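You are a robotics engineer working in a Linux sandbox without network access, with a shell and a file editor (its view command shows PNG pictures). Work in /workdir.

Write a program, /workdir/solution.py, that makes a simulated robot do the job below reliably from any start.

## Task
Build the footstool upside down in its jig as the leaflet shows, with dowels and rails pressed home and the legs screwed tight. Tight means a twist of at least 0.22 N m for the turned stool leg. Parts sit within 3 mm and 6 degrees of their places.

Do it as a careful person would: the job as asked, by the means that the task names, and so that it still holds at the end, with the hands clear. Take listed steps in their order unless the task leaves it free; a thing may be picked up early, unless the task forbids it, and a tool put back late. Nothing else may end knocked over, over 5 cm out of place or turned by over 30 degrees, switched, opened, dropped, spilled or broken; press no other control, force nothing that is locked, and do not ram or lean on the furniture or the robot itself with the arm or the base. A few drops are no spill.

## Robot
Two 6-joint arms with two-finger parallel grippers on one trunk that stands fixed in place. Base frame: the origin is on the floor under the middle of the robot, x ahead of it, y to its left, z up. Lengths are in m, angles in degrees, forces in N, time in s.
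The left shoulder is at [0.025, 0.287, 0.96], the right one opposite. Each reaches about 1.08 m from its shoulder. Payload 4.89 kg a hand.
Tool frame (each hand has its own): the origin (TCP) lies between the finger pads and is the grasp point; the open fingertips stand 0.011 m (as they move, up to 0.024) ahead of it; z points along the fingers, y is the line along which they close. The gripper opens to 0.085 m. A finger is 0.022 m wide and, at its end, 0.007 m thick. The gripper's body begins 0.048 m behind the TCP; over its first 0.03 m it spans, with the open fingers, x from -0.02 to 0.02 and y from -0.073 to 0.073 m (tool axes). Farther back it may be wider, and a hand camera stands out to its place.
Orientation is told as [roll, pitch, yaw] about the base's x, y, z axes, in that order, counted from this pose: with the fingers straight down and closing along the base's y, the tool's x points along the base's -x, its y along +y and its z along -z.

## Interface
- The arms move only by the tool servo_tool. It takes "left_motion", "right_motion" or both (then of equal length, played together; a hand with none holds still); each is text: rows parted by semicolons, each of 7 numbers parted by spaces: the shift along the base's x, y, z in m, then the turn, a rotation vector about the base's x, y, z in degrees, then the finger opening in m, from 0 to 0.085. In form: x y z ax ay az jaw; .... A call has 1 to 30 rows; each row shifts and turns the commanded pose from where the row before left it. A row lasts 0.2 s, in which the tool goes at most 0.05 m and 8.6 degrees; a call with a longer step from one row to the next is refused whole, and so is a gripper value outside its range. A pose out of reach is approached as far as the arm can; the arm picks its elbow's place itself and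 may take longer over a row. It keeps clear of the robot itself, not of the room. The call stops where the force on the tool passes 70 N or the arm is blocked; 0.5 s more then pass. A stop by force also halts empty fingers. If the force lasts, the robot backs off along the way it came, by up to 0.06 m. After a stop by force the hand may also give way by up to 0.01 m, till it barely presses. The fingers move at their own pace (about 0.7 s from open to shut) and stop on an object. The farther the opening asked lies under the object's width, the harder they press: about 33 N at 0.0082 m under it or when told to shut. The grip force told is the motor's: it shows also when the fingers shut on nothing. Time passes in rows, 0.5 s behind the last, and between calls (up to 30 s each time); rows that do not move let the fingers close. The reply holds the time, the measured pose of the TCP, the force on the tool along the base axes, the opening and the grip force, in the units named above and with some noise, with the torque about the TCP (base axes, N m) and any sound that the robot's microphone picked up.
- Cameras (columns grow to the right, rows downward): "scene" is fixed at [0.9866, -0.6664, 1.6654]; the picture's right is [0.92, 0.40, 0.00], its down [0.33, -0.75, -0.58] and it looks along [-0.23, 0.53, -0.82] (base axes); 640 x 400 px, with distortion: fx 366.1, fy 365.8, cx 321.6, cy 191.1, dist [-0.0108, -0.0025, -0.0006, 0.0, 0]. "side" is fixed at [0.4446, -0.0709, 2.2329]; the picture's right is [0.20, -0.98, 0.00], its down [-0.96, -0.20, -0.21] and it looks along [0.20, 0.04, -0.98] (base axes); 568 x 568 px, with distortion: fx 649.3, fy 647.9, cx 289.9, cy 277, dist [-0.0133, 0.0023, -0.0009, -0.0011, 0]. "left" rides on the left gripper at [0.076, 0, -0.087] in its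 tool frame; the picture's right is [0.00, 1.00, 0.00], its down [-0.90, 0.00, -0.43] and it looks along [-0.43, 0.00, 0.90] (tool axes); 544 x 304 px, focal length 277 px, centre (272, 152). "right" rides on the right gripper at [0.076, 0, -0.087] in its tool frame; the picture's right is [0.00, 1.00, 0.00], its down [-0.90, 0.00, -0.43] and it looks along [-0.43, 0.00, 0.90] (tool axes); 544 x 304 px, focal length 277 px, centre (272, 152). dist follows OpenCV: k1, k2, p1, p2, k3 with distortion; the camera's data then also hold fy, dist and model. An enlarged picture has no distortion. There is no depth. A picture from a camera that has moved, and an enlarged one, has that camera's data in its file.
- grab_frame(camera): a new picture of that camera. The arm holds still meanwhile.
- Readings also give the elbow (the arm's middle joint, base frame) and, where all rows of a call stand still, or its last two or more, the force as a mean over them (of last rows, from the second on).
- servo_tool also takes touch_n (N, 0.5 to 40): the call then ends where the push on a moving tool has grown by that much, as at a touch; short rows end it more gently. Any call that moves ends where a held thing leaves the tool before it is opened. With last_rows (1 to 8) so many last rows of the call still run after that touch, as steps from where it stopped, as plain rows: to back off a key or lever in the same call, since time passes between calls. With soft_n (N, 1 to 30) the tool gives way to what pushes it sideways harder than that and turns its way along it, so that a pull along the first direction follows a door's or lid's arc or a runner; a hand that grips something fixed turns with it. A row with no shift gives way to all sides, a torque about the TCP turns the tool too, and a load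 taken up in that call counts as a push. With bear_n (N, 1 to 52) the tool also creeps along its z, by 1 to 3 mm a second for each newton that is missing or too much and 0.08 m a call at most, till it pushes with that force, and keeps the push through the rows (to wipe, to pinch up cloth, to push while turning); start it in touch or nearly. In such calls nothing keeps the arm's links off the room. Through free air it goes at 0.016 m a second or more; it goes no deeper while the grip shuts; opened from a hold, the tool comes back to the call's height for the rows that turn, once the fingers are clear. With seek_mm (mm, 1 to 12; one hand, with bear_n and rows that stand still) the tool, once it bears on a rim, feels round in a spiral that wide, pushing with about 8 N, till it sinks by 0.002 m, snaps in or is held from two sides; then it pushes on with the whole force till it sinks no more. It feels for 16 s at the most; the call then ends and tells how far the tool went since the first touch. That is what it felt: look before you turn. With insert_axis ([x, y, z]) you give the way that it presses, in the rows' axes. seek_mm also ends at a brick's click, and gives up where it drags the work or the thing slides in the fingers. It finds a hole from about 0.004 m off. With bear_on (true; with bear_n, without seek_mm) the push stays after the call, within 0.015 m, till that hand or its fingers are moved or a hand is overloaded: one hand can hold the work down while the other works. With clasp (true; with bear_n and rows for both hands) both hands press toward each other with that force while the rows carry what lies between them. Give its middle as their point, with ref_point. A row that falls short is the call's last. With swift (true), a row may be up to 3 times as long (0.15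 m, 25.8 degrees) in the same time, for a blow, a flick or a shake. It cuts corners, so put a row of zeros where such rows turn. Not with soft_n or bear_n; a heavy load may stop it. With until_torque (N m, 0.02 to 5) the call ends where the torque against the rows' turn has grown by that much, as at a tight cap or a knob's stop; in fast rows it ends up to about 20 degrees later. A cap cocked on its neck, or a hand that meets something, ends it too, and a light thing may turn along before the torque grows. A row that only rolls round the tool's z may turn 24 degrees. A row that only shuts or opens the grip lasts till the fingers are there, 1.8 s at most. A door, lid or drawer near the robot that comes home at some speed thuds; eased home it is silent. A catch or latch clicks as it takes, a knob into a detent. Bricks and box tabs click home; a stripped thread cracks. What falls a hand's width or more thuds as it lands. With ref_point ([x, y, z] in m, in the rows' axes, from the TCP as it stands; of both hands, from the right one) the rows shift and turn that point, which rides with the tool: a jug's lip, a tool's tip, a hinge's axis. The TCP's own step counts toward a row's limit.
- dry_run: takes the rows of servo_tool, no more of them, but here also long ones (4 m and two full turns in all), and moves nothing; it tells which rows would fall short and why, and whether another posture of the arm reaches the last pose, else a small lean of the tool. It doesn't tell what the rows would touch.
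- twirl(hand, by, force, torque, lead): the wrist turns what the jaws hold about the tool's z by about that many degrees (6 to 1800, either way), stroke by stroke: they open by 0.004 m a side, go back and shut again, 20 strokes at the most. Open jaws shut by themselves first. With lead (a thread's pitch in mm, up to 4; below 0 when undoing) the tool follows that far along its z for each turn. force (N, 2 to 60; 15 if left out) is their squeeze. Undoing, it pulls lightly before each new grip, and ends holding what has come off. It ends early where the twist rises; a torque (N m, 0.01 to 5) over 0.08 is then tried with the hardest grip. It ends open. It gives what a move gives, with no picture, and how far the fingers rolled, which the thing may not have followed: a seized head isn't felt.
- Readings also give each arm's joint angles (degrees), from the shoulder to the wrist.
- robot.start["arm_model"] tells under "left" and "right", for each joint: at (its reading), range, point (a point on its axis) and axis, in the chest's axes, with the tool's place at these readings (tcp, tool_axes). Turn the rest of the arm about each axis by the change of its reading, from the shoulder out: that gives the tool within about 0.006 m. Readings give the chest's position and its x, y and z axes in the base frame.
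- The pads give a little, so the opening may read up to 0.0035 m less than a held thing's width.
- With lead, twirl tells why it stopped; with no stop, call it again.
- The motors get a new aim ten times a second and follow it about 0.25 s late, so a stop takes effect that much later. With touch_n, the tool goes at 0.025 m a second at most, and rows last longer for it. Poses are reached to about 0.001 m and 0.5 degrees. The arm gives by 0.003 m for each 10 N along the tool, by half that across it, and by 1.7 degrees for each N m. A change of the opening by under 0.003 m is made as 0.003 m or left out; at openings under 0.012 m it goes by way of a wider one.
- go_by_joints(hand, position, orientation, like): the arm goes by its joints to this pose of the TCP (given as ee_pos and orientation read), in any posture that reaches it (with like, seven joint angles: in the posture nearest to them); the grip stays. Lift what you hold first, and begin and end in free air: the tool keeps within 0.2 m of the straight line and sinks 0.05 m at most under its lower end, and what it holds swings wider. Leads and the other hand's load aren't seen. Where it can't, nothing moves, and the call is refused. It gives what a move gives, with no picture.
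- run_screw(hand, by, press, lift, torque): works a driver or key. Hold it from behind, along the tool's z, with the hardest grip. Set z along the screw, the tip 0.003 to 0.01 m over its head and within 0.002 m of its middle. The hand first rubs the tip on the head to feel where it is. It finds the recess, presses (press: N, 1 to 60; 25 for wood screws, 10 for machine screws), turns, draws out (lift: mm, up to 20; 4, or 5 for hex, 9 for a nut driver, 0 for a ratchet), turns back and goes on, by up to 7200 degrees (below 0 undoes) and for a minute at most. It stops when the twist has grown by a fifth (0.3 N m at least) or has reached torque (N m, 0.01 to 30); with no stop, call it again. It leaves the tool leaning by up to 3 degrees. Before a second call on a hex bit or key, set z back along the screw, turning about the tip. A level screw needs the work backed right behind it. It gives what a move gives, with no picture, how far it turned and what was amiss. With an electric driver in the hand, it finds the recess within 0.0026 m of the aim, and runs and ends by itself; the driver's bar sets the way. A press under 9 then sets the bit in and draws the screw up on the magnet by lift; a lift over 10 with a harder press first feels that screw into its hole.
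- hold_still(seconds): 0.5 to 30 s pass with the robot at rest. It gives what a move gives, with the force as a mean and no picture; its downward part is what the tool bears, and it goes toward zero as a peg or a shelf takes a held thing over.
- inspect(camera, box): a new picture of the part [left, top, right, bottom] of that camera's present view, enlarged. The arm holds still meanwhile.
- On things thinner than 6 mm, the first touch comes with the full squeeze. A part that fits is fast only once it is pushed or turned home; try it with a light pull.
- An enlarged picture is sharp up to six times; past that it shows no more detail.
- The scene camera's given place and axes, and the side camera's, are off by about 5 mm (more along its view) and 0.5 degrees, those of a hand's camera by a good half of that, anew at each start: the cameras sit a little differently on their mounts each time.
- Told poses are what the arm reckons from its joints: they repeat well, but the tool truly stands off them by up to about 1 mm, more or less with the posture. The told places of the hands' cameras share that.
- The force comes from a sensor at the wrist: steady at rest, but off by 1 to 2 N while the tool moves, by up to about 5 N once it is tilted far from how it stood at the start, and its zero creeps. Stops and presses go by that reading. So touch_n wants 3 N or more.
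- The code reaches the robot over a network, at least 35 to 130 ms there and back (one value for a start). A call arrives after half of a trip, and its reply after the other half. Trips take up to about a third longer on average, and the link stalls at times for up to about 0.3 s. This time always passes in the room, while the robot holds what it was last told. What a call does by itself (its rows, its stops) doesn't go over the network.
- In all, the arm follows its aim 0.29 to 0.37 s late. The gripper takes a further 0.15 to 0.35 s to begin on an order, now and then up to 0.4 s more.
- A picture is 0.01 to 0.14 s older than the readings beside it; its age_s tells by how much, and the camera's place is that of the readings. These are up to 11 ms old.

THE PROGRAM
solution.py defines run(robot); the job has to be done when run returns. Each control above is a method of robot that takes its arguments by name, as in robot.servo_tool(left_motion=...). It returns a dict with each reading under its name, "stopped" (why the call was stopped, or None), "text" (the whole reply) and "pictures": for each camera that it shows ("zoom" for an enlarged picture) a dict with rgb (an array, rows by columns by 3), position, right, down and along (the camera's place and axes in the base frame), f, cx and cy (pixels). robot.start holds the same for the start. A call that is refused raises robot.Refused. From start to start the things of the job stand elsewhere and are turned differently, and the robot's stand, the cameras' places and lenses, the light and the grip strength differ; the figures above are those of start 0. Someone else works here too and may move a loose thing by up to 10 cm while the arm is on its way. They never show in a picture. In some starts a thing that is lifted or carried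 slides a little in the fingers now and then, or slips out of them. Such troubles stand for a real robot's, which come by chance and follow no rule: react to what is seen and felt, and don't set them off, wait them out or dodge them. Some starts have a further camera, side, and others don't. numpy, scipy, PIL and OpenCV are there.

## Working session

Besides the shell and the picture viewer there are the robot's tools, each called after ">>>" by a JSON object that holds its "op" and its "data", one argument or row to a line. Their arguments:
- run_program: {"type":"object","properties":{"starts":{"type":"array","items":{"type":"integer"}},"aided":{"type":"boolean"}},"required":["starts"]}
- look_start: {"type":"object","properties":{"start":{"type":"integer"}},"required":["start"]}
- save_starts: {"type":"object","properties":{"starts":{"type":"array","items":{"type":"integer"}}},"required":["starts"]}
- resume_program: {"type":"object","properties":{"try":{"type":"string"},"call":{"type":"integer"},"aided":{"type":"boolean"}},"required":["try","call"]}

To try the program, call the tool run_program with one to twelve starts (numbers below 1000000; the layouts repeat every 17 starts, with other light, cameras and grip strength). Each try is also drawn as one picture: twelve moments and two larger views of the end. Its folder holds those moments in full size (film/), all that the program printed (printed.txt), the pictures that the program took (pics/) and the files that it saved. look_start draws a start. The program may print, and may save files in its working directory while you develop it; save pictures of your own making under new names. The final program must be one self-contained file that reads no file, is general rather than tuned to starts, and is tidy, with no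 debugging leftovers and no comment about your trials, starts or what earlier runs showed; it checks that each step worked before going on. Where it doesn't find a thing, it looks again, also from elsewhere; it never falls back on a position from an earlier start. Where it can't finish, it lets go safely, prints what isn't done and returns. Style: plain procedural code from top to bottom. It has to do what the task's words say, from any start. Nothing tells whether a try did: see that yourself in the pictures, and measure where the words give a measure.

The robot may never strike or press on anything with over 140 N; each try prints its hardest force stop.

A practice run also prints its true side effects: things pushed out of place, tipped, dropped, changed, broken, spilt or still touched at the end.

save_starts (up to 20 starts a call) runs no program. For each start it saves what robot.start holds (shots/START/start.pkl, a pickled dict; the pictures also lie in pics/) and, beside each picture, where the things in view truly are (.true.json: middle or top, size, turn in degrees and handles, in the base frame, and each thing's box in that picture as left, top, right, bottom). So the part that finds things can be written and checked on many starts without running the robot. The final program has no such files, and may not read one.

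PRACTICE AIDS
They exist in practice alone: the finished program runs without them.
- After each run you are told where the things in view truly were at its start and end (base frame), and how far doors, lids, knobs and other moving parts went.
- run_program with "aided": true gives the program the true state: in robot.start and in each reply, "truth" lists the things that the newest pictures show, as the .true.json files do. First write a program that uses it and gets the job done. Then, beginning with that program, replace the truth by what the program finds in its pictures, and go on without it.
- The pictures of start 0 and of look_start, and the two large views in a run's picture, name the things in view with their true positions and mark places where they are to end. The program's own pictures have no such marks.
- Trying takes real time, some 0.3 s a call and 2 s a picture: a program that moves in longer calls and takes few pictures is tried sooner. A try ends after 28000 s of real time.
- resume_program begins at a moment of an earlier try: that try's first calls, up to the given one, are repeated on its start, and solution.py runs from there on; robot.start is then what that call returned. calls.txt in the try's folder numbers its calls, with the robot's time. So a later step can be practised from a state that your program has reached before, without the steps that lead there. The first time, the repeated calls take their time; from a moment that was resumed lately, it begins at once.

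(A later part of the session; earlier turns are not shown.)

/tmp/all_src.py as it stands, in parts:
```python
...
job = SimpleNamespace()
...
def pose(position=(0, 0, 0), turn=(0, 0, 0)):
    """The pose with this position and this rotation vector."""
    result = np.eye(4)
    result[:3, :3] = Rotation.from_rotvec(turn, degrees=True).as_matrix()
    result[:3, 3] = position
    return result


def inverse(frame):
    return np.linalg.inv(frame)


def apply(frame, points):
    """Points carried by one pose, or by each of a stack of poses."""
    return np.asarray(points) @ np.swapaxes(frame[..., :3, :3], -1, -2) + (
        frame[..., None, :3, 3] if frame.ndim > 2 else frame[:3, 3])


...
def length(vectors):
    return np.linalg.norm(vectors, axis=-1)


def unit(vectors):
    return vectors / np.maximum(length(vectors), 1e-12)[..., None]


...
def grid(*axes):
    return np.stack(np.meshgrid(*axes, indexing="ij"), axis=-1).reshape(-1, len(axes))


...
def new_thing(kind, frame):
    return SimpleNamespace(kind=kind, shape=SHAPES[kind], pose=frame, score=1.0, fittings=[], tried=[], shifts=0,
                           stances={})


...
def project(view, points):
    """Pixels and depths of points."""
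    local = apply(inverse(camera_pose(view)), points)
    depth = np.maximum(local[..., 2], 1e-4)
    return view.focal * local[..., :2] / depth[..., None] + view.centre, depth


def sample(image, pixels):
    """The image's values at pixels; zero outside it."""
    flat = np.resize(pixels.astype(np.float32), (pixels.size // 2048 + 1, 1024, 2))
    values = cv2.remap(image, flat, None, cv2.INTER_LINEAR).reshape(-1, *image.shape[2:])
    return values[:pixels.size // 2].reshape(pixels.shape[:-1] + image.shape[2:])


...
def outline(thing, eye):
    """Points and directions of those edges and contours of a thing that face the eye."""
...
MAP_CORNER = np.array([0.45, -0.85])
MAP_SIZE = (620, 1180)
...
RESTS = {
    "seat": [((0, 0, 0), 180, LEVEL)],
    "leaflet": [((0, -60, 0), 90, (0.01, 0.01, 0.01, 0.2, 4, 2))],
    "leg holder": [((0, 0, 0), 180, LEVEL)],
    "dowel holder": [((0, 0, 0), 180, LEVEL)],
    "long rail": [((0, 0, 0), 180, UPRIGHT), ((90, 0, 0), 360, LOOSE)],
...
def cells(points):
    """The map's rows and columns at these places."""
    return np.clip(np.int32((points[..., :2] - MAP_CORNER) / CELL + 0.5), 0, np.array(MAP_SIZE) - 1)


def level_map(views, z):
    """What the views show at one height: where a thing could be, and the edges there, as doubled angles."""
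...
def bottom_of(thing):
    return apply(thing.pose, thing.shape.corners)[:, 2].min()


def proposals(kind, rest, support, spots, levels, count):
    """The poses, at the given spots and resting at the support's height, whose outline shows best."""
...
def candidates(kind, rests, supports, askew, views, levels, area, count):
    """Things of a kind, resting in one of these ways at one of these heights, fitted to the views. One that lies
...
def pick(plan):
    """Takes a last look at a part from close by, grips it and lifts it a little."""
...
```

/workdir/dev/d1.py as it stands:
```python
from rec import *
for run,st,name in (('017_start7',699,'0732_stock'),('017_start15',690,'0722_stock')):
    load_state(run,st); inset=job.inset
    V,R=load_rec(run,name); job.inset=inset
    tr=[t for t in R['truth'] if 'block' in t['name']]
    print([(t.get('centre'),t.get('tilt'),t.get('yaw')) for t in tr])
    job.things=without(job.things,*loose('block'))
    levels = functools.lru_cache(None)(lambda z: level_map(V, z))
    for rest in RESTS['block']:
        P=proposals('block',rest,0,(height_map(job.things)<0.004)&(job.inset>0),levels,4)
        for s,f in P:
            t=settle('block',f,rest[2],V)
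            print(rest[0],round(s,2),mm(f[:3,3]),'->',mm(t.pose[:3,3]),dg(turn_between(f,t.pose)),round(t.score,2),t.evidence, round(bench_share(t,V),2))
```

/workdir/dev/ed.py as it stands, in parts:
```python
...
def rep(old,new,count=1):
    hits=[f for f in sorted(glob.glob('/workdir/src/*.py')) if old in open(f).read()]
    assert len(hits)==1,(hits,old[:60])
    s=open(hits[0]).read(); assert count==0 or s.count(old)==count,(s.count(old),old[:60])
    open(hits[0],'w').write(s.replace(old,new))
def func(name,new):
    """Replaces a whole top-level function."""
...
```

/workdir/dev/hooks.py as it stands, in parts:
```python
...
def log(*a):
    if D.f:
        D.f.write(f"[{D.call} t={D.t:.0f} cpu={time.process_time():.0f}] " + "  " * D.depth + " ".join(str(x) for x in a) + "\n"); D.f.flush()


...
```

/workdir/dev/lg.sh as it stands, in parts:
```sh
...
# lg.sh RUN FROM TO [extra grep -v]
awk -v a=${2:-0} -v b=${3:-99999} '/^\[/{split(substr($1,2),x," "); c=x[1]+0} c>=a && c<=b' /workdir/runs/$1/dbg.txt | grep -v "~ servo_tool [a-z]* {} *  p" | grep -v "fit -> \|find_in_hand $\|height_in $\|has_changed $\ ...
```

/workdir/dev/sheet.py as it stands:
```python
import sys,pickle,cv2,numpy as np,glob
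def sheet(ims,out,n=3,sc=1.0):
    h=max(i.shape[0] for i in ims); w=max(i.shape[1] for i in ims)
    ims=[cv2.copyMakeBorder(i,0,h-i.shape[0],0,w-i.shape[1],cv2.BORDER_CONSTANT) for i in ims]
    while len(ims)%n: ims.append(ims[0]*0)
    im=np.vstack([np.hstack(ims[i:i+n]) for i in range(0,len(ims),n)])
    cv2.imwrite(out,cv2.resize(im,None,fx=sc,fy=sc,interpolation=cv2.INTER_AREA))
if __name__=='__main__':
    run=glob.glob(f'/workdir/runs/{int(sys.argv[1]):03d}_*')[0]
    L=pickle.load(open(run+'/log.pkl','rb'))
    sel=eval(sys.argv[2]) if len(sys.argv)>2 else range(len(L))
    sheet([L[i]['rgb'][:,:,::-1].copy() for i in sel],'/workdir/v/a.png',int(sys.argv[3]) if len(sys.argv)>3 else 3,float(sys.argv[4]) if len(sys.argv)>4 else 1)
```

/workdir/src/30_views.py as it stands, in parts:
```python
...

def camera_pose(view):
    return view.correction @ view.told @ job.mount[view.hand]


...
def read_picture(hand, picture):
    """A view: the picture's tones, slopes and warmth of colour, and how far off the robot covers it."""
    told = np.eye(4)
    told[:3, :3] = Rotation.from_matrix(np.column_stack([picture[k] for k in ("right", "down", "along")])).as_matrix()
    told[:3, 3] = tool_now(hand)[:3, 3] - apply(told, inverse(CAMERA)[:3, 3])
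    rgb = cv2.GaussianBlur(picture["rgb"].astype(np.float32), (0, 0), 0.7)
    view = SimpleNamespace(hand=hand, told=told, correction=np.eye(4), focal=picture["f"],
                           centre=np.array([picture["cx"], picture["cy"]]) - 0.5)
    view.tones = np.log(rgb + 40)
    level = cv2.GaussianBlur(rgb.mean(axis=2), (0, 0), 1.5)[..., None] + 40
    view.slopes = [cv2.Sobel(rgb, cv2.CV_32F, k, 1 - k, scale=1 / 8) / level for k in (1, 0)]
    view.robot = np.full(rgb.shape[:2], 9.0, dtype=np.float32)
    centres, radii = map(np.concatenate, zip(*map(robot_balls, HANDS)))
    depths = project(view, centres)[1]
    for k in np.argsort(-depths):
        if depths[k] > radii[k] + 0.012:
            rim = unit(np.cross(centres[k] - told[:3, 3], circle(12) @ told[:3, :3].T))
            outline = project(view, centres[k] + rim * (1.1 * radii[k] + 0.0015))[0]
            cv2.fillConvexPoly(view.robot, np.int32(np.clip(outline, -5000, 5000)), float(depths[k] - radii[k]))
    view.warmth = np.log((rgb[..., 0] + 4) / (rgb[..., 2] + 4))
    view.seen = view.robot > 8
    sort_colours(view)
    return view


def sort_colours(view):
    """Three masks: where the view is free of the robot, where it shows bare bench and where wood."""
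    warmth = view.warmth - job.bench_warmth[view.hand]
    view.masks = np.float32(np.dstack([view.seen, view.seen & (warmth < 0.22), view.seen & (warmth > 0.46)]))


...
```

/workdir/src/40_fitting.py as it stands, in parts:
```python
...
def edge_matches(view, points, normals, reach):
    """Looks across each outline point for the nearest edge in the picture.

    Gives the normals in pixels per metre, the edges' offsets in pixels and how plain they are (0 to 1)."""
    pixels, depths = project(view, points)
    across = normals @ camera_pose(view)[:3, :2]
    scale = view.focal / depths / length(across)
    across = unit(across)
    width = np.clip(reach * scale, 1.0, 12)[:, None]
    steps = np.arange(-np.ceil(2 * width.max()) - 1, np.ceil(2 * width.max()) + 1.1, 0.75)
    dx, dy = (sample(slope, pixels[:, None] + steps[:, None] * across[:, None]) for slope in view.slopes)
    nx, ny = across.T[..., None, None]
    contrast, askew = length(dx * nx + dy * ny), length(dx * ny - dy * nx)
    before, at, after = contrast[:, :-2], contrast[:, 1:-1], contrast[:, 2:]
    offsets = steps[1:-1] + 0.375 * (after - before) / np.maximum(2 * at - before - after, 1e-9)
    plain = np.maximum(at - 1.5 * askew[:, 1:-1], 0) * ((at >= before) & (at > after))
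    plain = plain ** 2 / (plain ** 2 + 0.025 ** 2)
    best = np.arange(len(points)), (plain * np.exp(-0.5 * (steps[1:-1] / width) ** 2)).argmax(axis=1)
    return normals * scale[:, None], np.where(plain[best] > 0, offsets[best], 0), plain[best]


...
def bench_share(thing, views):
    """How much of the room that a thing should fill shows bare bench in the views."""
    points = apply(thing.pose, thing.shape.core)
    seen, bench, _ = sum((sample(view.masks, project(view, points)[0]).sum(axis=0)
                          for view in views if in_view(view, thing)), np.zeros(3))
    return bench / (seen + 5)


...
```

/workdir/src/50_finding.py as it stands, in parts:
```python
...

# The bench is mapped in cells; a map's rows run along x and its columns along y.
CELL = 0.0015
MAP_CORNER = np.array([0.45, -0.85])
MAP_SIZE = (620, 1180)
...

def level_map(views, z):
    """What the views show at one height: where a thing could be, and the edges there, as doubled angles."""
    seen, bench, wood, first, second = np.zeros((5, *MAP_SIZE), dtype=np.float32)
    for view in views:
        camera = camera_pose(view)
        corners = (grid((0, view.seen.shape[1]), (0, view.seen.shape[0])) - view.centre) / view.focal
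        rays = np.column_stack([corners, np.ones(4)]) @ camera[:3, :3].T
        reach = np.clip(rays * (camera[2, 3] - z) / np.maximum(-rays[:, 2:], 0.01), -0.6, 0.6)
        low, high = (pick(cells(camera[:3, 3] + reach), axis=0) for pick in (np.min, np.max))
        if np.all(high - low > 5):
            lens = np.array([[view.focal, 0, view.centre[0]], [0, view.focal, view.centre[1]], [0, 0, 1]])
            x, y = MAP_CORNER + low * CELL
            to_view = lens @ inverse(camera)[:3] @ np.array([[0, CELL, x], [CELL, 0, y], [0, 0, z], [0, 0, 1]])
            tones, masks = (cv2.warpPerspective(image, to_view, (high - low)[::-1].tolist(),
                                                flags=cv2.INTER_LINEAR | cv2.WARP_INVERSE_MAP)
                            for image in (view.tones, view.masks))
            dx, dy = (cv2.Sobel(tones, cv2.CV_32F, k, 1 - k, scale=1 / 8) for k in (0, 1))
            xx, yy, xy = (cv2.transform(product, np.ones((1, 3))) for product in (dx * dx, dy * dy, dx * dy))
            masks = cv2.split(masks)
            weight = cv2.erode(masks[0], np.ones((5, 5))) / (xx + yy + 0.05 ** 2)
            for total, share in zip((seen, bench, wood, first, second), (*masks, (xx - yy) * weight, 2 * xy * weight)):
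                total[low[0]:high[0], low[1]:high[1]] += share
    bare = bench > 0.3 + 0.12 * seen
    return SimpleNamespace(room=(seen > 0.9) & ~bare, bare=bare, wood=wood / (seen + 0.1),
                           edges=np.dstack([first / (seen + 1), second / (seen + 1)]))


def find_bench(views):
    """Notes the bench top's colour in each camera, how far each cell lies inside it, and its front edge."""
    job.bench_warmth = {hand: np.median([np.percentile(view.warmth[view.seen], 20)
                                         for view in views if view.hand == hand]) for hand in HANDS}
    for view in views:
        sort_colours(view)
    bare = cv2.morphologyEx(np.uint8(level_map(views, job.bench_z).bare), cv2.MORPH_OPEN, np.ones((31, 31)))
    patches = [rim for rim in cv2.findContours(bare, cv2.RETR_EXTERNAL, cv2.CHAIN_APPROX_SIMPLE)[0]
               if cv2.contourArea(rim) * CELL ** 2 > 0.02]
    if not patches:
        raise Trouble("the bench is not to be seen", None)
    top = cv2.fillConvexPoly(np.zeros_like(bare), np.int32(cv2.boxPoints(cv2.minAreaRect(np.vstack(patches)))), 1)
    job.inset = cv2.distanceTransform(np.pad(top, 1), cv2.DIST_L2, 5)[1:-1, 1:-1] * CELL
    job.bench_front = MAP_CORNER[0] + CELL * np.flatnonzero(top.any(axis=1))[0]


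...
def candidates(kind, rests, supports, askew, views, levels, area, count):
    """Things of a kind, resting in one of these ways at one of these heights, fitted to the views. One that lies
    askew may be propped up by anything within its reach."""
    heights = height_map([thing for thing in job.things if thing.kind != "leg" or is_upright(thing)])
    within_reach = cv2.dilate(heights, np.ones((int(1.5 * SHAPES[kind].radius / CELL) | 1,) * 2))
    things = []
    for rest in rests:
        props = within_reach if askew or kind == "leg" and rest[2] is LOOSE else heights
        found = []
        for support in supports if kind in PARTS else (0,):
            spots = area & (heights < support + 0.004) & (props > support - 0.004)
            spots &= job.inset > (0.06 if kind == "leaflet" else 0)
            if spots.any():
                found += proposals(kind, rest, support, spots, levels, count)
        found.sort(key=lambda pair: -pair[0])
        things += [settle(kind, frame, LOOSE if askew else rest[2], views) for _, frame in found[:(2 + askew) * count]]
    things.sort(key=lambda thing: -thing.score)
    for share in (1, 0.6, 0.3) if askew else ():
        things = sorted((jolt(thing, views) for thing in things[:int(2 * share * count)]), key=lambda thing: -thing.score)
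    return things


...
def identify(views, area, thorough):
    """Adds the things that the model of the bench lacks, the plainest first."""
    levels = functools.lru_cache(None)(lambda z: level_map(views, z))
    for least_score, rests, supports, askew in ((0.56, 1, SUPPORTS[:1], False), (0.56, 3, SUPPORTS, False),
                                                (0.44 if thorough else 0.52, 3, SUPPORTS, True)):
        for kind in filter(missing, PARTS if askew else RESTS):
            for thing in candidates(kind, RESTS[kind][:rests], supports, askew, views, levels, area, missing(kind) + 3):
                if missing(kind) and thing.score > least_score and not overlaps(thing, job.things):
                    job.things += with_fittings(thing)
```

View /workdir/v/a.png

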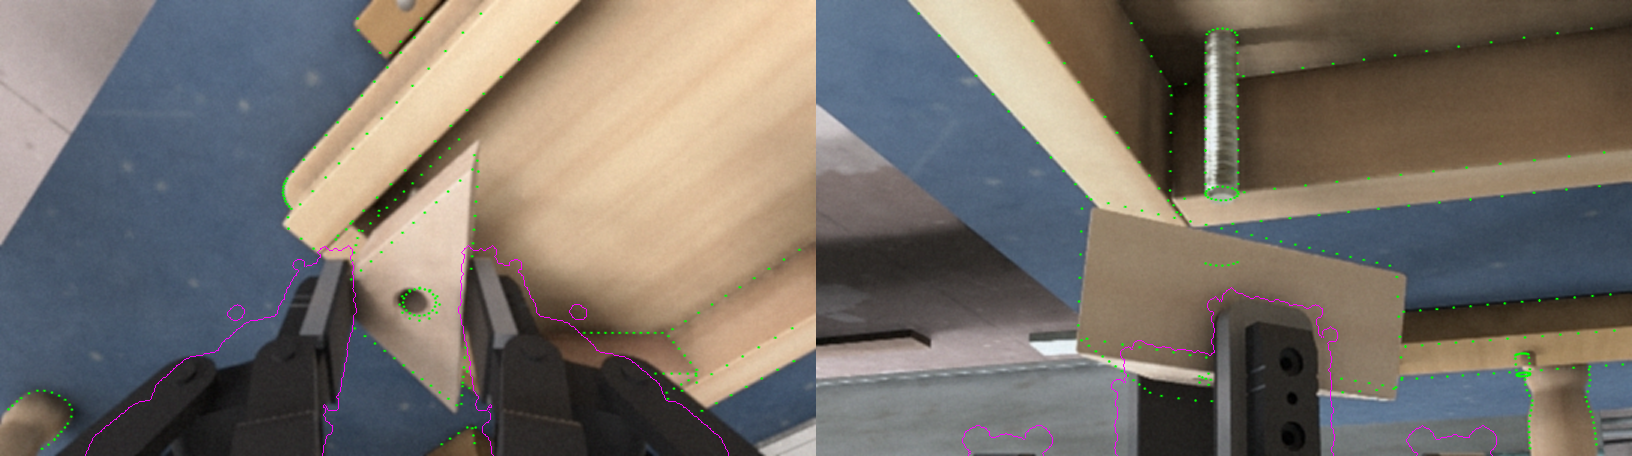

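```bash
cd /workdir; grep -H -A40 "\] *pick .* lean [1-9]" runs/01[67]_start*/dbg.txt | grep "\] *pick \|slipped\|find_in_hand ->" | sed -e 's/runs.//' -e 's/.dbg.txt//' -e 's/ cpu=[0-9]*//' | cut -c1-220 | head -40; grep -h "pick -> width (\(5\|6\)" runs/01[67]_start*/dbg.txt; grep -h "twist_on" runs/017_start*/dbg.txt | awk '{printf "%s ", $NF} NR%16==0{print ""}' | head -12
```

```text
016_start1:[548 t=1130] pick right block(986.2,-129.4,755.2) z[-0.  0.  1.] truth(987.0,-129.0,756.0) tilt 0 yaw 91.0 grip(cost 3.7 tilt 15 p(-6.0,3.3,25.7) lean 12) cost 6.6 goal (720.7,-100.6,773.1)
016_start1-[555 t=1150] pick -> width (37.0) look s0.63 n98 moved (0.5,-0.1,0.1)
016_start1-[560 t=1162]   find_in_hand -> block(717.9,-101.9,831.3) z[0.024 0.    1.   ] truth(717.0,-103.0,832.0) tilt 8 yaw 136.0 off (0.2,-0.5,-2.2) (-1.0,-0.6,-0.0) [20: s0.49 f0.33 n168]
016_start13:[458 t=878] pick left block(805.2,-110.4,755.5) z[-0.  0.  1.] truth(805.0,-110.0,756.0) tilt 0 yaw 57.0 grip(cost 3.0 tilt 0 p(-0.0,3.3,26.5) lean 12) cost 4.8 goal (860.4,199.3,773.2)
016_start13-[466 t=902] pick -> width (36.7) look s0.75 n113 moved (-0.3,1.2,-0.1)
016_start13-[472 t=917]   find_in_hand -> block(863.1,202.3,829.8) z[ 0.014 -0.037  0.999] truth(864.0,203.0,831.0) tilt 9 yaw -45.0 off (0.7,0.4,-1.9) (0.9,-1.7,-0.4) [20: s0.43 f0.33 n163]
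016_start13:[584 t=1096] pick right block(656.2,-263.2,755.5) z[ 0. -0.  1.] truth(656.0,-263.0,756.0) tilt 0 yaw 161.0 grip(cost 3.0 tilt 0 p(0.0,3.3,26.5) lean 12) cost 4.8 goal (721.5,-1.1,773.8)
016_start13-[590 t=1113] pick -> width (36.7) look s0.74 n113 moved (-0.2,0.0,0.1)
016_start13-[596 t=1131]   find_in_hand -> block(718.5,-3.2,830.8) z[ 0.033 -0.003  0.999] truth(718.0,-4.0,831.0) tilt 9 yaw 135.0 off (0.2,-0.3,-1.3) (-1.2,-1.5,-0.1) [20: s0.44 f0.36 n171]
017_start10:[657 t=1542] pick right block(737.2,-420.2,755.4) z[-0.  0.  1.] truth(737.0,-420.0,756.0) tilt 0 yaw 174.0 grip(cost 3.0 tilt 0 p(0.0,3.3,26.5) lean 12) cost 4.8 goal (720.7,-149.8,773.4)
017_start10-[663 t=1557] pick -> width (36.9) look s0.71 n118 moved (0.3,0.2,0.2)
017_start10:[683 t=1608] pick right block(737.1,-420.2,755.4) z[-0.  0.  1.] truth(738.0,-421.0,756.0) tilt 0 yaw 174.0 grip(cost 3.0 tilt 0 p(0.0,3.3,26.5) lean 12) cost 6.3 goal (720.7,-149.6,773.2)
017_start10-[689 t=1625] pick -> width (36.9) look s0.69 n115 moved (0.5,0.2,0.2)
017_start10-[694 t=1637]   find_in_hand -> block(719.1,-152.3,830.6) z[-0.002  0.002  1.   ] truth(719.0,-151.0,830.0) tilt 7 yaw 135.0 off (0.7,0.2,-0.5) (0.0,0.4,0.1) [20: s0.38 f0.39 n162]
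017_start11:[519 t=1149] pick left block(594.9,-346.0,755.2) z[-0.  0.  1.] truth(595.0,-344.0,756.0) tilt 0 yaw 56.0 grip(cost 3.0 tilt 0 p(-0.0,3.3,26.5) lean 12) cost 4.9 goal (861.0,100.3,772.8)
017_start11-[526 t=1174] pick -> width (36.4) look s0.71 n112 moved (0.6,2.3,-0.1)
017_start11-[531 t=1188]   find_in_hand -> block(863.3,102.5,829.4) z[ 0.01  -0.013  1.   ] truth(864.0,103.0,830.0) tilt 5 yaw -45.0 off (0.7,0.0,-3.0) (0.0,-1.1,-0.0) [1: s0.55 f0.55 n164]
017_start11-[535 t=1192]   find_in_hand -> block(862.3,102.7,820.9) z[ 0.001 -0.002  1.   ] truth(863.0,103.0,822.0) tilt 5 yaw -45.0 off (0.4,-0.0,-2.8) (0.0,-1.3,-0.0) [1: s0.55 f0.50 n162]
017_start11-[539 t=1197]   find_in_hand -> block(862.8,103.5,821.6) z[-0.001  0.001  1.   ] truth(864.0,104.0,822.0) tilt 5 yaw -45.0 off (0.5,-0.0,-2.9) (0.0,-1.1,-0.0) [1: s0.54 f0.45 n163]
017_start12:[747 t=1740] pick right block(1009.4,-302.6,756.2) z[-0.  0.  1.] truth(1009.0,-302.0,756.0) tilt 0 yaw 72.0 grip(cost 3.0 tilt 0 p(-0.0,3.3,26.5) lean 12) cost 5.5 goal (721.1,-150.2,774.2)
017_start12-[754 t=1762] pick -> width (36.8) look s0.74 n108 moved (-0.6,0.4,-0.1)
017_start12-[758 t=1769]   find_in_hand -> block(720.8,-154.7,833.6) z[-0.053  0.053  0.997] truth(718.0,-154.0,831.0) tilt 8 yaw 135.0 off (-1.1,-0.2,0.8) (-0.0,-4.5,-0.1) [1: s0.56 f0.47 n89]
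017_start12-[762 t=1773]   find_in_hand -> block(718.5,-152.3,821.7) z[ 0.002 -0.004  1.   ] truth(716.0,-151.0,820.0) tilt 9 yaw 135.0 off (-0.9,-0.3,0.5) (0.0,-4.5,-0.1) [1: s0.58 f0.52 n89]
017_start12-[766 t=1777]   find_in_hand -> block(719.4,-151.4,821.9) z[ 0.005 -0.007  1.   ] truth(717.0,-151.0,821.0) tilt 9 yaw 135.0 off (-0.5,-0.3,0.0) (0.0,-4.2,-0.1) [1: s0.57 f0.43 n89]
017_start12-[770 t=1781]   find_in_hand -> block(719.7,-152.5,821.9) z[0.002 0.001 1.   ] truth(718.0,-152.0,820.0) tilt 9 yaw 135.0 off (-0.5,-0.3,-0.0) (0.0,-4.1,-0.1) [1: s0.56 f0.43 n90]
017_start15:[690 t=1621] pick right block(1070.7,-253.7,755.5) z[-0.  0.  1.] truth(1071.0,-252.0,756.0) tilt 0 yaw 93.0 grip(cost 5.5 tilt 30 p(-22.4,8.2,14.7) lean 8) cost 9.1 goal (791.0,49.0,773.3)
017_start15-[697 t=1645] pick -> width (60.9) look s0.67 n101 moved (0.0,1.7,0.1)
017_start15-[698 t=1648] put_down TROUBLE a block slipped out of the fingers
017_start8:[502 t=1167] pick left short rail(997.5,83.2,756.8) z[-0.  0.  1.] truth(997.0,84.0,757.0) tilt 0 yaw 176.0 grip(cost 5.0 tilt 0 p(-0.0,0.0,23.1) lean 20) cost 7.6 goal (790.5,229.7,774.7)
017_start8-[508 t=1186] pick -> width (20.1) look s0.81 n74 moved (-1.1,1.0,-0.1)
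017_start8-[514 t=1197]   find_in_hand -> short rail(790.6,229.6,824.8) z[-0.001 -0.005  1.   ] truth(791.0,230.0,825.0) tilt 2 yaw -90.0 off (-0.6,0.0,0.0) (0.0,0.3,0.1) [1: s0.69 f0.71 n129]
017_start8-[519 t=1202]   find_in_hand -> short rail(789.3,230.5,813.3) z[-0.003 -0.007  1.   ] truth(790.0,230.0,814.0) tilt 2 yaw -90.0 off (-1.5,0.2,-0.1) (0.0,0.4,0.2) [1: s0.73 f0.79 n129]
017_start8-[524 t=1206]   find_in_hand -> short rail(790.0,229.2,813.4) z[-0.     0.005  1.   ] truth(791.0,229.0,814.0) tilt 1 yaw -90.0 off (-1.2,-0.2,-0.2) (0.0,0.4,-0.0) [1: s0.69 f0.77 n130]
[697 t=1645 cpu=124] pick -> width (60.9) look s0.67 n101 moved (0.0,1.7,0.1)
[652 t=1494 cpu=125] pick -> width (59.2) look s0.71 n110 moved (0.6,0.4,-0.2)
0.37 0.4 0.33 -0.02 0.18 0.21 0.25 0.01 0.3 0.38 0.45 0.03 0.12 0.15 0.17 -0.01 
0.24 0.31 0.38 -0.02 0.29 0.34 0.39 -0.01 0.3 0.35 0.38 -0.03 0.32 0.37 0.4 -0.01 
0.15 0.2 0.22 -0.02 0.31 0.4 0.46 -0.02 0.24 0.24 0.22 0.0 0.36 0.37 0.45 0.02 
0.24 0.26 0.31 -0.01 0.32 0.38 0.42 -0.02 0.26 0.32 0.27 0.04 0.36 0.39 0.45 0.05 
0.42 0.43 0.49 0.05 0.31 0.37 0.42 0.08 0.39 0.49 0.53 0.08 0.27 0.36 0.42 0.01 
0.37 0.42 0.48 0.04 0.45 0.42 0.42 0.05 0.34 0.39 0.44 0.04 0.33 0.44 0.48 0.09 
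0.35 0.37 0.38 -0.03 0.25 0.26 0.21 0.0 0.3 0.35 0.39 -0.01 0.22 0.3 0.37 -0.01 
0.33 0.34 0.36 -0.02 0.19 0.2 0.24 0.01 0.32 0.39 0.41 0.0 0.3 0.37 0.39 0.02 
0.33 0.35 0.43 0.06 0.4 0.47 0.48 0.02 0.27 0.3 0.35 0.0 0.31 0.39 0.43 0.0 
```

```bash
cat /sys/fs/cgroup/memory.events 2>/dev/null; cat /sys/fs/cgroup/memory.max /sys/fs/cgroup/memory.peak 2>/dev/null; dmesg 2>/dev/null | tail -5; free -m; cd /workdir; for s in 3 4 5 14; do tail -1 runs/017_start$s/dbg.txt | cut -c1-60; cat runs/017_start$s/printed.txt | tail -3; ls -l --time-style=full-iso runs/017_start$s/dbg.txt; done; cat dev/t3.py dev/lib.py
```

```text
               total        used        free      shared  buff/cache   available
Mem:            3984         367        3559          13         292        3617
Swap:              0           0           0
[27 t=50 cpu=2]   ~ servo_tool right {}   p (792.1,-231.5,10
-rw-r--r-- 1 agent agent 1762 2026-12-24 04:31:37.696616990 +0000 runs/017_start3/dbg.txt
[44 t=105 cpu=20]   ~ servo_tool left {}   p (807.1,56.5,924
-rw-r--r-- 1 agent agent 2803 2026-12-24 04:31:38.216617011 +0000 runs/017_start4/dbg.txt
[43 t=109 cpu=41]     ~ servo_tool right {}   p (450.3,-500.
-rw-r--r-- 1 agent agent 2716 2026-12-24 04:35:29.424626763 +0000 runs/017_start5/dbg.txt
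[23 t=48 cpu=1]   ~ servo_tool right {}   p (608.5,-520.2,10
-rw-r--r-- 1 agent agent 1513 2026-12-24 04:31:35.740616907 +0000 runs/017_start14/dbg.txt
import sys; sys.path.insert(0,'dev')
from lib import *
NAME={'bored corner block':'block','fluted dowel':'dowel','long stool rail':'long rail','short stool rail':'short rail'}
def survey(n):
    V,D=load_views(n); t=time.time(); find_bench(V)
    levels=functools.lru_cache(None)(lambda z: level_map(V,z))
    S=candidates('seat',RESTS['seat'],(0,),False,V,levels,job.inset>0,1)[0]
    calibrate(S,V); S=fit(S,V,LEVEL); job.things=with_fittings(S); job.seat=S; job.bench_z=S.pose[2,3]-0.018
    identify(V,job.inset>0,True)
    return V,D,time.time()-t
def report(n):
    V,D,dt=survey(n); out=[f'== {n} {dt:.1f}s front {job.bench_front:.3f} seat {job.things[0].pose[:3,3]}']
    T=truth(D)
    for kind in RESTS:
        l=[]
        for th in job.things:
            if th.kind!=kind: continue
            c=th.pose[:3,3]; e=''
            ts=[t for t in T if NAME.get(t['name'])==kind]
            if kind=='block': c=apply(th.pose,np.array([0,0.004,0]))
            if ts: e='/%.1f'%(1000*min(length(c-t['centre']) for t in ts))
            tilt=np.degrees(np.arccos(th.pose[2,2]))
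            l.append('%.2f%s%s'%(th.score,e,'<%.0f'%tilt if tilt>3 else ''))
        out.append(f'{kind}: '+' '.join(l)+(' MISSING' if len(l)<PARTS.get(kind,1) else ''))
    pickle.dump([(t.kind,t.pose,t.score) for t in job.things]+[job.mount],open(f'/workdir/data/m{n}.pkl','wb'))
    return out[0]+'\n   '+' | '.join(out[1:])
if __name__=='__main__':
    import multiprocessing as mp
    cv2.setNumThreads(1)
    with mp.Pool(2) as p:
        for r in p.imap(report,eval(sys.argv[1])): print(r,flush=True)
"""Loads src/*.py into this namespace for offline work."""
import glob,pickle,sys,time,os
import numpy as np, cv2
sys.path.insert(0,'/workdir/dev')
from sheet import sheet
_src=''.join(open(f).read() for f in sorted(glob.glob('/workdir/src/*.py')))
open('/tmp/all_src.py','w').write(_src)
exec(compile(_src,'/tmp/all_src.py','exec'),globals())
np.set_printoptions(precision=4,suppress=True,linewidth=160)
def rundir(n): return glob.glob(f'/workdir/runs/{int(n):03d}_*')[0]
def fresh_job():
    job.opening={h:OPEN for h in HANDS}; job.things=[]; job.hold=None; job.snapped=False; job.seat=None; job.chance=np.random.default_rng(0); job.places=[SimpleNamespace(kind=k,local=l,part=None,done=False) for k in PARTS for l in HANDLING[k].places]
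    job.bench_z=BENCH_HEIGHT; job.bench_front=0.45; job.mount={h:np.eye(4) for h in HANDS}; job.bench_warmth={h:-0.35 for h in HANDS}
def load_views(n):
    D=pickle.load(open(f'/workdir/data/s{n}.pkl' if isinstance(n,int) else n,'rb')); fresh_job(); V=[]
    for r in D['raw']:
        job.reading=r['reading']; v=read_picture(r['hand'],r['picture']); v.rgb=r['picture']['rgb']; v.reading=r['reading']; V.append(v)
    return V,D
def draw(view,things,sc=2,occl=None,col=(0,255,0)):
    im=cv2.resize(view.rgb[:,:,::-1],None,fx=sc,fy=sc,interpolation=cv2.INTER_CUBIC)
    for t in things:
        if not in_view(view,t): continue
        p,n=visible_outline(t,view,things if occl is None else occl)
        if not len(p): continue
        for q in (project(view,p)[0]+0.5)*sc-0.5: cv2.circle(im,tuple(np.int32(q*16+0.5).tolist()),10,col,-1,cv2.LINE_AA,4)
    return im
def ortho(view,z,img,x0=0.5,y0=-0.7,cell=0.0015,shape=(1040,540)):
    P=np.array([[view.focal,0,view.centre[0]],[0,view.focal,view.centre[1]],[0,0,1]])@inverse(camera_pose(view))[:3]
    H=P@np.array([[cell,0,x0],[0,cell,y0],[0,0,z],[0,0,1]])
    return cv2.warpPerspective(img,H,shape[::-1],flags=cv2.INTER_LINEAR|cv2.WARP_INVERSE_MAP)

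def truth(D):
    t=D['start']['truth']; return t['things'] if isinstance(t,dict) else t
```

```bash
cd /workdir; cp -r src /workdir/data/src_017; cat dev/ed.py; cd dev; export OMP_NUM_THREADS=1 OPENBLAS_NUM_THREADS=1; (cd ..; python dev/t3.py "range(17)" > v/t3_old.txt); cat > e1.py <<'E'
from ed import *
# --- compact views
rep('30_views','''    view.tones = np.log(rgb + 40)
    level = cv2.GaussianBlur(rgb.mean(axis=2), (0, 0), 1.5)[..., None] + 40
    view.slopes = [cv2.Sobel(rgb, cv2.CV_32F, k, 1 - k, scale=1 / 8) / level for k in (1, 0)]
    view.robot = np.full(rgb.shape[:2], 9.0, dtype=np.float32)
''','''    view.tones = np.uint8(TONE_STEPS * np.log(rgb / 40 + 1) + 0.5)
    level = cv2.GaussianBlur(rgb.mean(axis=2), (0, 0), 1.5)[..., None] + 40
    view.slopes = [np.int16(cv2.Sobel(rgb, cv2.CV_32F, k, 1 - k, scale=SLOPE_STEPS / 8) / level) for k in (1, 0)]
    robot = np.full(rgb.shape[:2], 9.0, dtype=np.float32)
''')
rep('30_views','''cv2.fillConvexPoly(view.robot, np''','''cv2.fillConvexPoly(robot, np''')
rep('30_views','''    view.warmth = np.log((rgb[..., 0] + 4) / (rgb[..., 2] + 4))
    view.seen = view.robot > 8
''','''    view.robot, view.seen = np.float16(robot), robot > 8
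    view.warmth = np.float16(np.log((rgb[..., 0] + 4) / (rgb[..., 2] + 4)))
''')
rep('30_views','''    view.masks = np.float32(np.dstack([view.seen, view.seen & (warmth < 0.22), view.seen & (warmth > 0.46)]))''',
'''    view.masks = 255 * np.uint8(np.dstack([view.seen, view.seen & (warmth < 0.22), view.seen & (warmth > 0.46)]))''')
rep('30_views','''def camera_pose(view):''','''# Views keep their tones and slopes as whole numbers, with this many steps to one.
TONE_STEPS, SLOPE_STEPS = 127, 8000


def camera_pose(view):''')
rep('40_fitting','''    dx, dy = (sample(slope, pixels[:, None] + steps[:, None] * across[:, None]) for slope in view.slopes)''',
'''    dx, dy = (sample(slope, pixels[:, None] + steps[:, None] * across[:, None]) / SLOPE_STEPS for slope in view.slopes)''')
rep('40_fitting','''project(view, points)[0]).sum(axis=0)
''','''project(view, points)[0]).sum(axis=0) / 255
''')
func('50_finding','level_map','''def level_map(views, z):
    """What the views show at one height: where a thing could be, and the edges there, as doubled angles."""
    seen, bench, first, second = np.zeros((4, *MAP_SIZE), dtype=np.float32)
    for view in views:
        camera = camera_pose(view)
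        corners = (grid((0, view.seen.shape[1]), (0, view.seen.shape[0])) - view.centre) / view.focal
        rays = np.column_stack([corners, np.ones(4)]) @ camera[:3, :3].T
        reach = np.clip(rays * (camera[2, 3] - z) / np.maximum(-rays[:, 2:], 0.01), -0.6, 0.6)
        low, high = (pick(cells(camera[:3, 3] + reach), axis=0) for pick in (np.min, np.max))
        if np.all(high - low > 5):
            lens = np.array([[view.focal, 0, view.centre[0]], [0, view.focal, view.centre[1]], [0, 0, 1]])
            x, y = MAP_CORNER + low * CELL
            to_view = lens @ inverse(camera)[:3] @ np.array([[0, CELL, x], [CELL, 0, y], [0, 0, z], [0, 0, 1]])
            tones, masks = (cv2.warpPerspective(image, to_view, (high - low)[::-1].tolist(),
                                                flags=cv2.INTER_LINEAR | cv2.WARP_INVERSE_MAP)
                            for image in (view.tones, view.masks))
            dx, dy = (cv2.Sobel(tones, cv2.CV_32F, k, 1 - k, scale=1 / 8 / TONE_STEPS) for k in (0, 1))
            xx, yy, xy = (cv2.transform(product, np.ones((1, 3))) for product in (dx * dx, dy * dy, dx * dy))
            masks = [mask * np.float32(1 / 255) for mask in cv2.split(masks)[:2]]
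            weight = cv2.erode(masks[0], np.ones((5, 5))) / (xx + yy + 0.05 ** 2)
            for total, share in zip((seen, bench, first, second), (*masks, (xx - yy) * weight, 2 * xy * weight)):
                total[low[0]:high[0], low[1]:high[1]] += share
    bare = bench > 0.3 + 0.12 * seen
    return SimpleNamespace(room=(seen > 0.9) & ~bare, bare=bare,
                           edges=np.int8(np.dstack([first, second]) * (127 / (seen[..., None] + 1))))
''')
rep('50_finding','''np.percentile(view.warmth[view.seen], 20)''','''np.percentile(np.float32(view.warmth[view.seen]), 20)''')
func('50_finding','proposals','''def proposals(kind, rest, support, spots, free, levels, count):
    """The poses that show their outline best, at the given spots, over free cells and at the support's height."""
    turn, period, _ = rest
    thing = new_thing(kind, pose(turn=turn))
    thing.pose[2, 3] = job.bench_z + support - bottom_of(thing)
    points, tangents = outline(thing, np.array([0.001, 0.002, 100.0]))
    keep = (points[:, 2] < job.bench_z + 0.24) & (np.abs(tangents[:, 2]) < 0.8)
    points, tangents = (part[keep][::keep.sum() // 50 + 1] for part in (points, tangents))
    z = round(np.median(points[:, 2]) / LAYER)
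    layers, layer_of = np.unique(z + 2 * np.round((points[:, 2] / LAYER - z) / 2), return_inverse=True)
    core = apply(thing.pose, thing.shape.core)
    core = core[np.abs(core[:, 2] - z * LAYER) < 0.013]
    core = core[::len(core) // 24 + 1] * (0.9, 0.9, 1)
    room, stride = levels(z).room & free, min(1 + int(thing.shape.radius / 0.06), 2)
    middle = np.zeros(3) if kind != "leaflet" else points.mean(axis=0) * (1, 1, 0)
    spots = np.argwhere((spots & (cv2.dilate(np.uint8(room), np.ones((3, 3))) > 0))[::stride, ::stride]) * stride
    places, spots = spots * CELL + MAP_CORNER, spots @ (MAP_SIZE[1], 1)
    edges = np.array([cv2.GaussianBlur(np.int16(levels(layer).edges), (0, 0), 0.6 * stride) for layer in layers])
    best, yaws = np.zeros(len(spots)), np.zeros(len(spots))

    def around(image, chosen, offsets, layer=0):
        steps = np.int32(np.round(offsets[:, :2] / CELL)) @ (MAP_SIZE[1], 1) + layer * room.size
        return image.take(spots[chosen, None] + steps, axis=0, mode="clip")

    for yaw in np.arange(-period // 2, period // 2, min(np.degrees(1.6 * stride * CELL / thing.shape.radius), 15)):
        spin = pose(turn=(0, 0, yaw))
        fits = np.arange(len(spots))
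        for probes in (core[::5], core):
            fits = fits[around(room.ravel(), fits, apply(spin, probes - middle)).mean(axis=1) > 0.7]
        x, y = unit(apply(spin, tangents)[:, :2]).T
        across = np.float32(np.column_stack([y * y - x * x, -2 * x * y]) / 127 / len(points))
        scores = np.tensordot(around(edges.reshape(-1, 2), fits, apply(spin, points - middle), layer_of), across)
        better = scores > best[fits]
        best[fits[better]], yaws[fits[better]] = scores[better], yaw
    found = []
    while len(found) < count and len(best) and best.max() > 0.1:
        k = best.argmax()
        found.append((best[k], pose((*places[k], 0), (0, 0, yaws[k])) @ pose(-middle) @ thing.pose))
        best[length(places - places[k]) < min(0.5 * thing.shape.radius, 0.015)] = 0
    return found
''')
rep('50_finding','''            spots = area & (heights < support + 0.004) & (props > support - 0.004)
            spots &= job.inset > (0.06 if kind == "leaflet" else 0)
            if spots.any():
                found += proposals(kind, rest, support, spots, levels, count)''','''            free = heights < support + 0.004
            spots = area & free & (props > support - 0.004) & (job.inset > (0.06 if kind == "leaflet" else 0))
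            if spots.any():
                found += proposals(kind, rest, support, spots, free | askew, levels, count)''')
rep('50_finding','''# The bench is mapped in cells; a map's rows run along x and its columns along y.
CELL = 0.0015
''','''# The bench is mapped in cells and layers; a map's rows run along x and its columns along y.
CELL, LAYER = 0.0015, 0.003
''')
rep('50_finding','''def find_bench(views):''','''def level_maps(views):
    """A function that gives the map of a layer, counted from the floor."""
    return functools.lru_cache(None)(lambda layer: level_map(views, layer * LAYER))


def find_bench(views):''')
rep('50_finding','''    levels = functools.lru_cache(None)(lambda z: level_map(views, z))
    for least''','''    levels = level_maps(views)
    for least''')
rep('55_stock','''        levels = functools.lru_cache(None)(lambda z: level_map(views, z))
        for seat_thing in candidates("seat", RESTS["seat"], (0,), False, views, levels, job.inset > 0, 1)[:1]:''',
'''        for seat_thing in candidates("seat", RESTS["seat"], (0,), False, views, level_maps(views), job.inset > 0, 1)[:1]:''')
E
PYTHONPATH=. python e1.py; sed -i 's/levels=functools.lru_cache(None)(lambda z: level_map(V,z))/levels=level_maps(V)/' t3.py; sed -i 's/levels = functools.lru_cache(None)(lambda z: level_map(V, z))/levels=level_maps(V)/; s/(height_map(job.things)<0.004)&(job.inset>0),levels/(height_map(job.things)<0.004)\&(job.inset>0),height_map(job.things)<0.004,levels/' d1.py; python d1.py; cd ..; python dev/t3.py "range(17)" > v/t3_new.txt; paste -d'\n' <(grep -A1 == v/t3_old.txt | grep -v '^--' | paste - - | cut -c1-14,70-420) <(grep -A1 == v/t3_new.txt | grep -v '^--'| paste - - | cut -c1-14,70-420) | head -12; grep -c MISSING v/t3_old.txt v/t3_new.txt; grep == v/t3_new.txt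 | cut -c1-14 | tr '\n' ' '
```

```text
import glob
def rep(old,new,count=1):
    hits=[f for f in sorted(glob.glob('/workdir/src/*.py')) if old in open(f).read()]
    assert len(hits)==1,(hits,old[:60])
    s=open(hits[0]).read(); assert count==0 or s.count(old)==count,(s.count(old),old[:60])
    open(hits[0],'w').write(s.replace(old,new))
def func(name,new):
    """Replaces a whole top-level function."""
    import re
    for f in sorted(glob.glob('/workdir/src/*.py')):
        s=open(f).read(); m=re.search(r'^def '+name+r'\(.*?(?=^\S|\Z)',s,re.S|re.M) if '\ndef '+name+'(' in '\n'+s else None
        if m:
            i=m.start(); j=re.compile(r'^[^\s)]',re.M).search(s,s.index('\n',i)+1); j=j.start() if j else len(s)
            open(f,'w').write(s[:i]+(new.strip('\n')+'\n\n\n' if new.strip() else '')+s[j:]); return
    raise KeyError(name)
[([0.863, 0.251, 0.774], 0, -46.0), ([0.863, 0.047, 0.774], 0, -135.0), ([1.072, -0.187, 0.758], 90, -65.0), ([0.72, 0.251, 0.774], 0, 44.0)]
== 0 8.3s fronleaflet: 0.83<61 | leg holder: 0.61 | dowel holder: 0.80 | long rail: 0.89/1.5 0.87/1.5 | short rail: 0.89/1.2 0.87/1.1 | leg: 0.81 0.79 0.73 0.73 | block: 0.79/1.6 0.78/1.9 0.76/0.9 0.76/2.0 | dowel: 0.76/1.8 0.75/1.0 0.75/1.1 0.73/1.1 0.72/0.9 0.69/0.6 0.67/1.8<4 0.65/0.8

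== 1 5.2s fronflet: 0.89<60 | leg holder: 0.66 | dowel holder: 0.81 | long rail: 0.88/0.5 0.82/1.0 | short rail: 0.84/0.5 0.81/0.4 | leg: 0.78 0.78 0.78 0.69 | block: 0.75/1.1 0.74/1.0 0.74/0.9 0.68/0.9 | dowel: 0.70/0.9 0.69/0.7 0.69/1.4 0.69/1.2 0.68/0.7 0.67/1.0 0.65/1.4 0.64/1.3

== 2 5.0s fronflet: 0.85<61 | leg holder: 0.65 | dowel holder: 0.83 | long rail: 0.86/1.1 0.81/0.4 | short rail: 0.85/1.0 0.80/1.1 | leg: 0.81 0.76 0.74 0.72 | block: 0.77/0.5 0.77/1.2 0.77/0.9 0.75/0.6 | dowel: 0.73/0.5 0.73/0.7 0.71/0.8 0.70/0.7 0.70/0.3 0.70/0.9 0.70/0.3 0.70/1.0

== 3 8.3s fronflet: 0.85<60 | leg holder: 0.68 | dowel holder: 0.79 | long rail: 0.93/1.1 0.90/1.3 | short rail: 0.91/1.0 0.85/0.9 | leg: 0.76 0.73 0.87<92 0.83<92 | block: 0.78/0.4 0.76/1.0 0.75/1.4 0.74/0.7 | dowel: 0.72/1.0 0.72/1.4 0.71/1.0 0.70/0.7 0.70/1.3 0.69/1.4 0.69/0.9 0.64/1.1

== 4 19.9s froaflet: 0.89<62 | leg holder: 0.66 | dowel holder: 0.82 | long rail: 0.92/0.5 0.85/0.7 | short rail: 0.93/1.1 0.89/0.7 | leg: 0.79 0.77 0.90<92 0.87<91 | block: 0.79/1.4 0.77/0.6 0.76/0.7 0.74/0.9 | dowel: 0.74/0.8 0.74/0.6 0.70/0.6 0.70/0.8 0.68/1.0 0.66/0.7 0.65/0.5 0.54/1.1

== 5 31.9s froaflet: 0.87<61 | leg holder: 0.57 | dowel holder: 0.61 | long rail: 0.93/1.2 0.91/1.1 | short rail: 0.88/0.7 0.85/0.5 | leg: 0.79 0.79 0.86<92 0.85<93 | block: 0.76/0.9 0.73/0.9 0.69/1.1 MISSING | dowel: 0.75/0.6 0.74/1.0 0.72/1.2 0.71/0.7 0.69/0.6 0.67/0.8 0.65/0.7 0.65/0.5

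v/t3_old.txt:1
v/t3_new.txt:0Traceback (most recent call last):
  File "/workdir/dev/e1.py", line 3, in <module>
    rep('30_views','''    view.tones = np.log(rgb + 40)
    ~~~^^^^^^^^^^^^^^^^^^^^^^^^^^^^^^^^^^^^^^^^^^^^^^^^
        level = cv2.GaussianBlur(rgb.mean(axis=2), (0, 0), 1.5)[..., None] + 40
        ^^^^^^^^^^^^^^^^^^^^^^^^^^^^^^^^^^^^^^^^^^^^^^^^^^^^^^^^^^^^^^^^^^^^^^^
    ...<5 lines>...
        robot = np.full(rgb.shape[:2], 9.0, dtype=np.float32)
        ^^^^^^^^^^^^^^^^^^^^^^^^^^^^^^^^^^^^^^^^^^^^^^^^^^^^^
    ''')
    ^^^^
  File "/workdir/dev/ed.py", line 4, in rep
    assert len(hits)==1,(hits,old[:60])
           ^^^^^^^^^^^^
AssertionError: ([], '30_views')
Traceback (most recent call last):
  File "/workdir/dev/d1.py", line 8, in <module>
    levels=level_maps(V)
           ^^^^^^^^^^
NameError: name 'level_maps' is not defined. Did you mean: 'level_map'?
multiprocessing.pool.RemoteTraceback: 
"""
Traceback (most recent call last):
  File "/workdir/dev/t3.py", line 12, in report
    V,D,dt=survey(n); out=[f'== {n} {dt:.1f}s front {job.bench_front:.3f} seat {job.things[0].pose[:3,3]}']
           ~~~~~~^^^
  File "/workdir/dev/t3.py", line 6, in survey
    levels=level_maps(V)
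           ^^^^^^^^^^
NameError: name 'level_maps' is not defined. Did you mean: 'level_map'?
"""

The above exception was the direct cause of the following exception:

Traceback (most recent call last):
  File "/workdir/dev/t3.py", line 31, in <module>
    for r in p.imap(report,eval(sys.argv[1])): print(r,flush=True)
             ~~~~~~^^^^^^^^^^^^^^^^^^^^^^^^^^
NameError: name 'level_maps' is not defined
```

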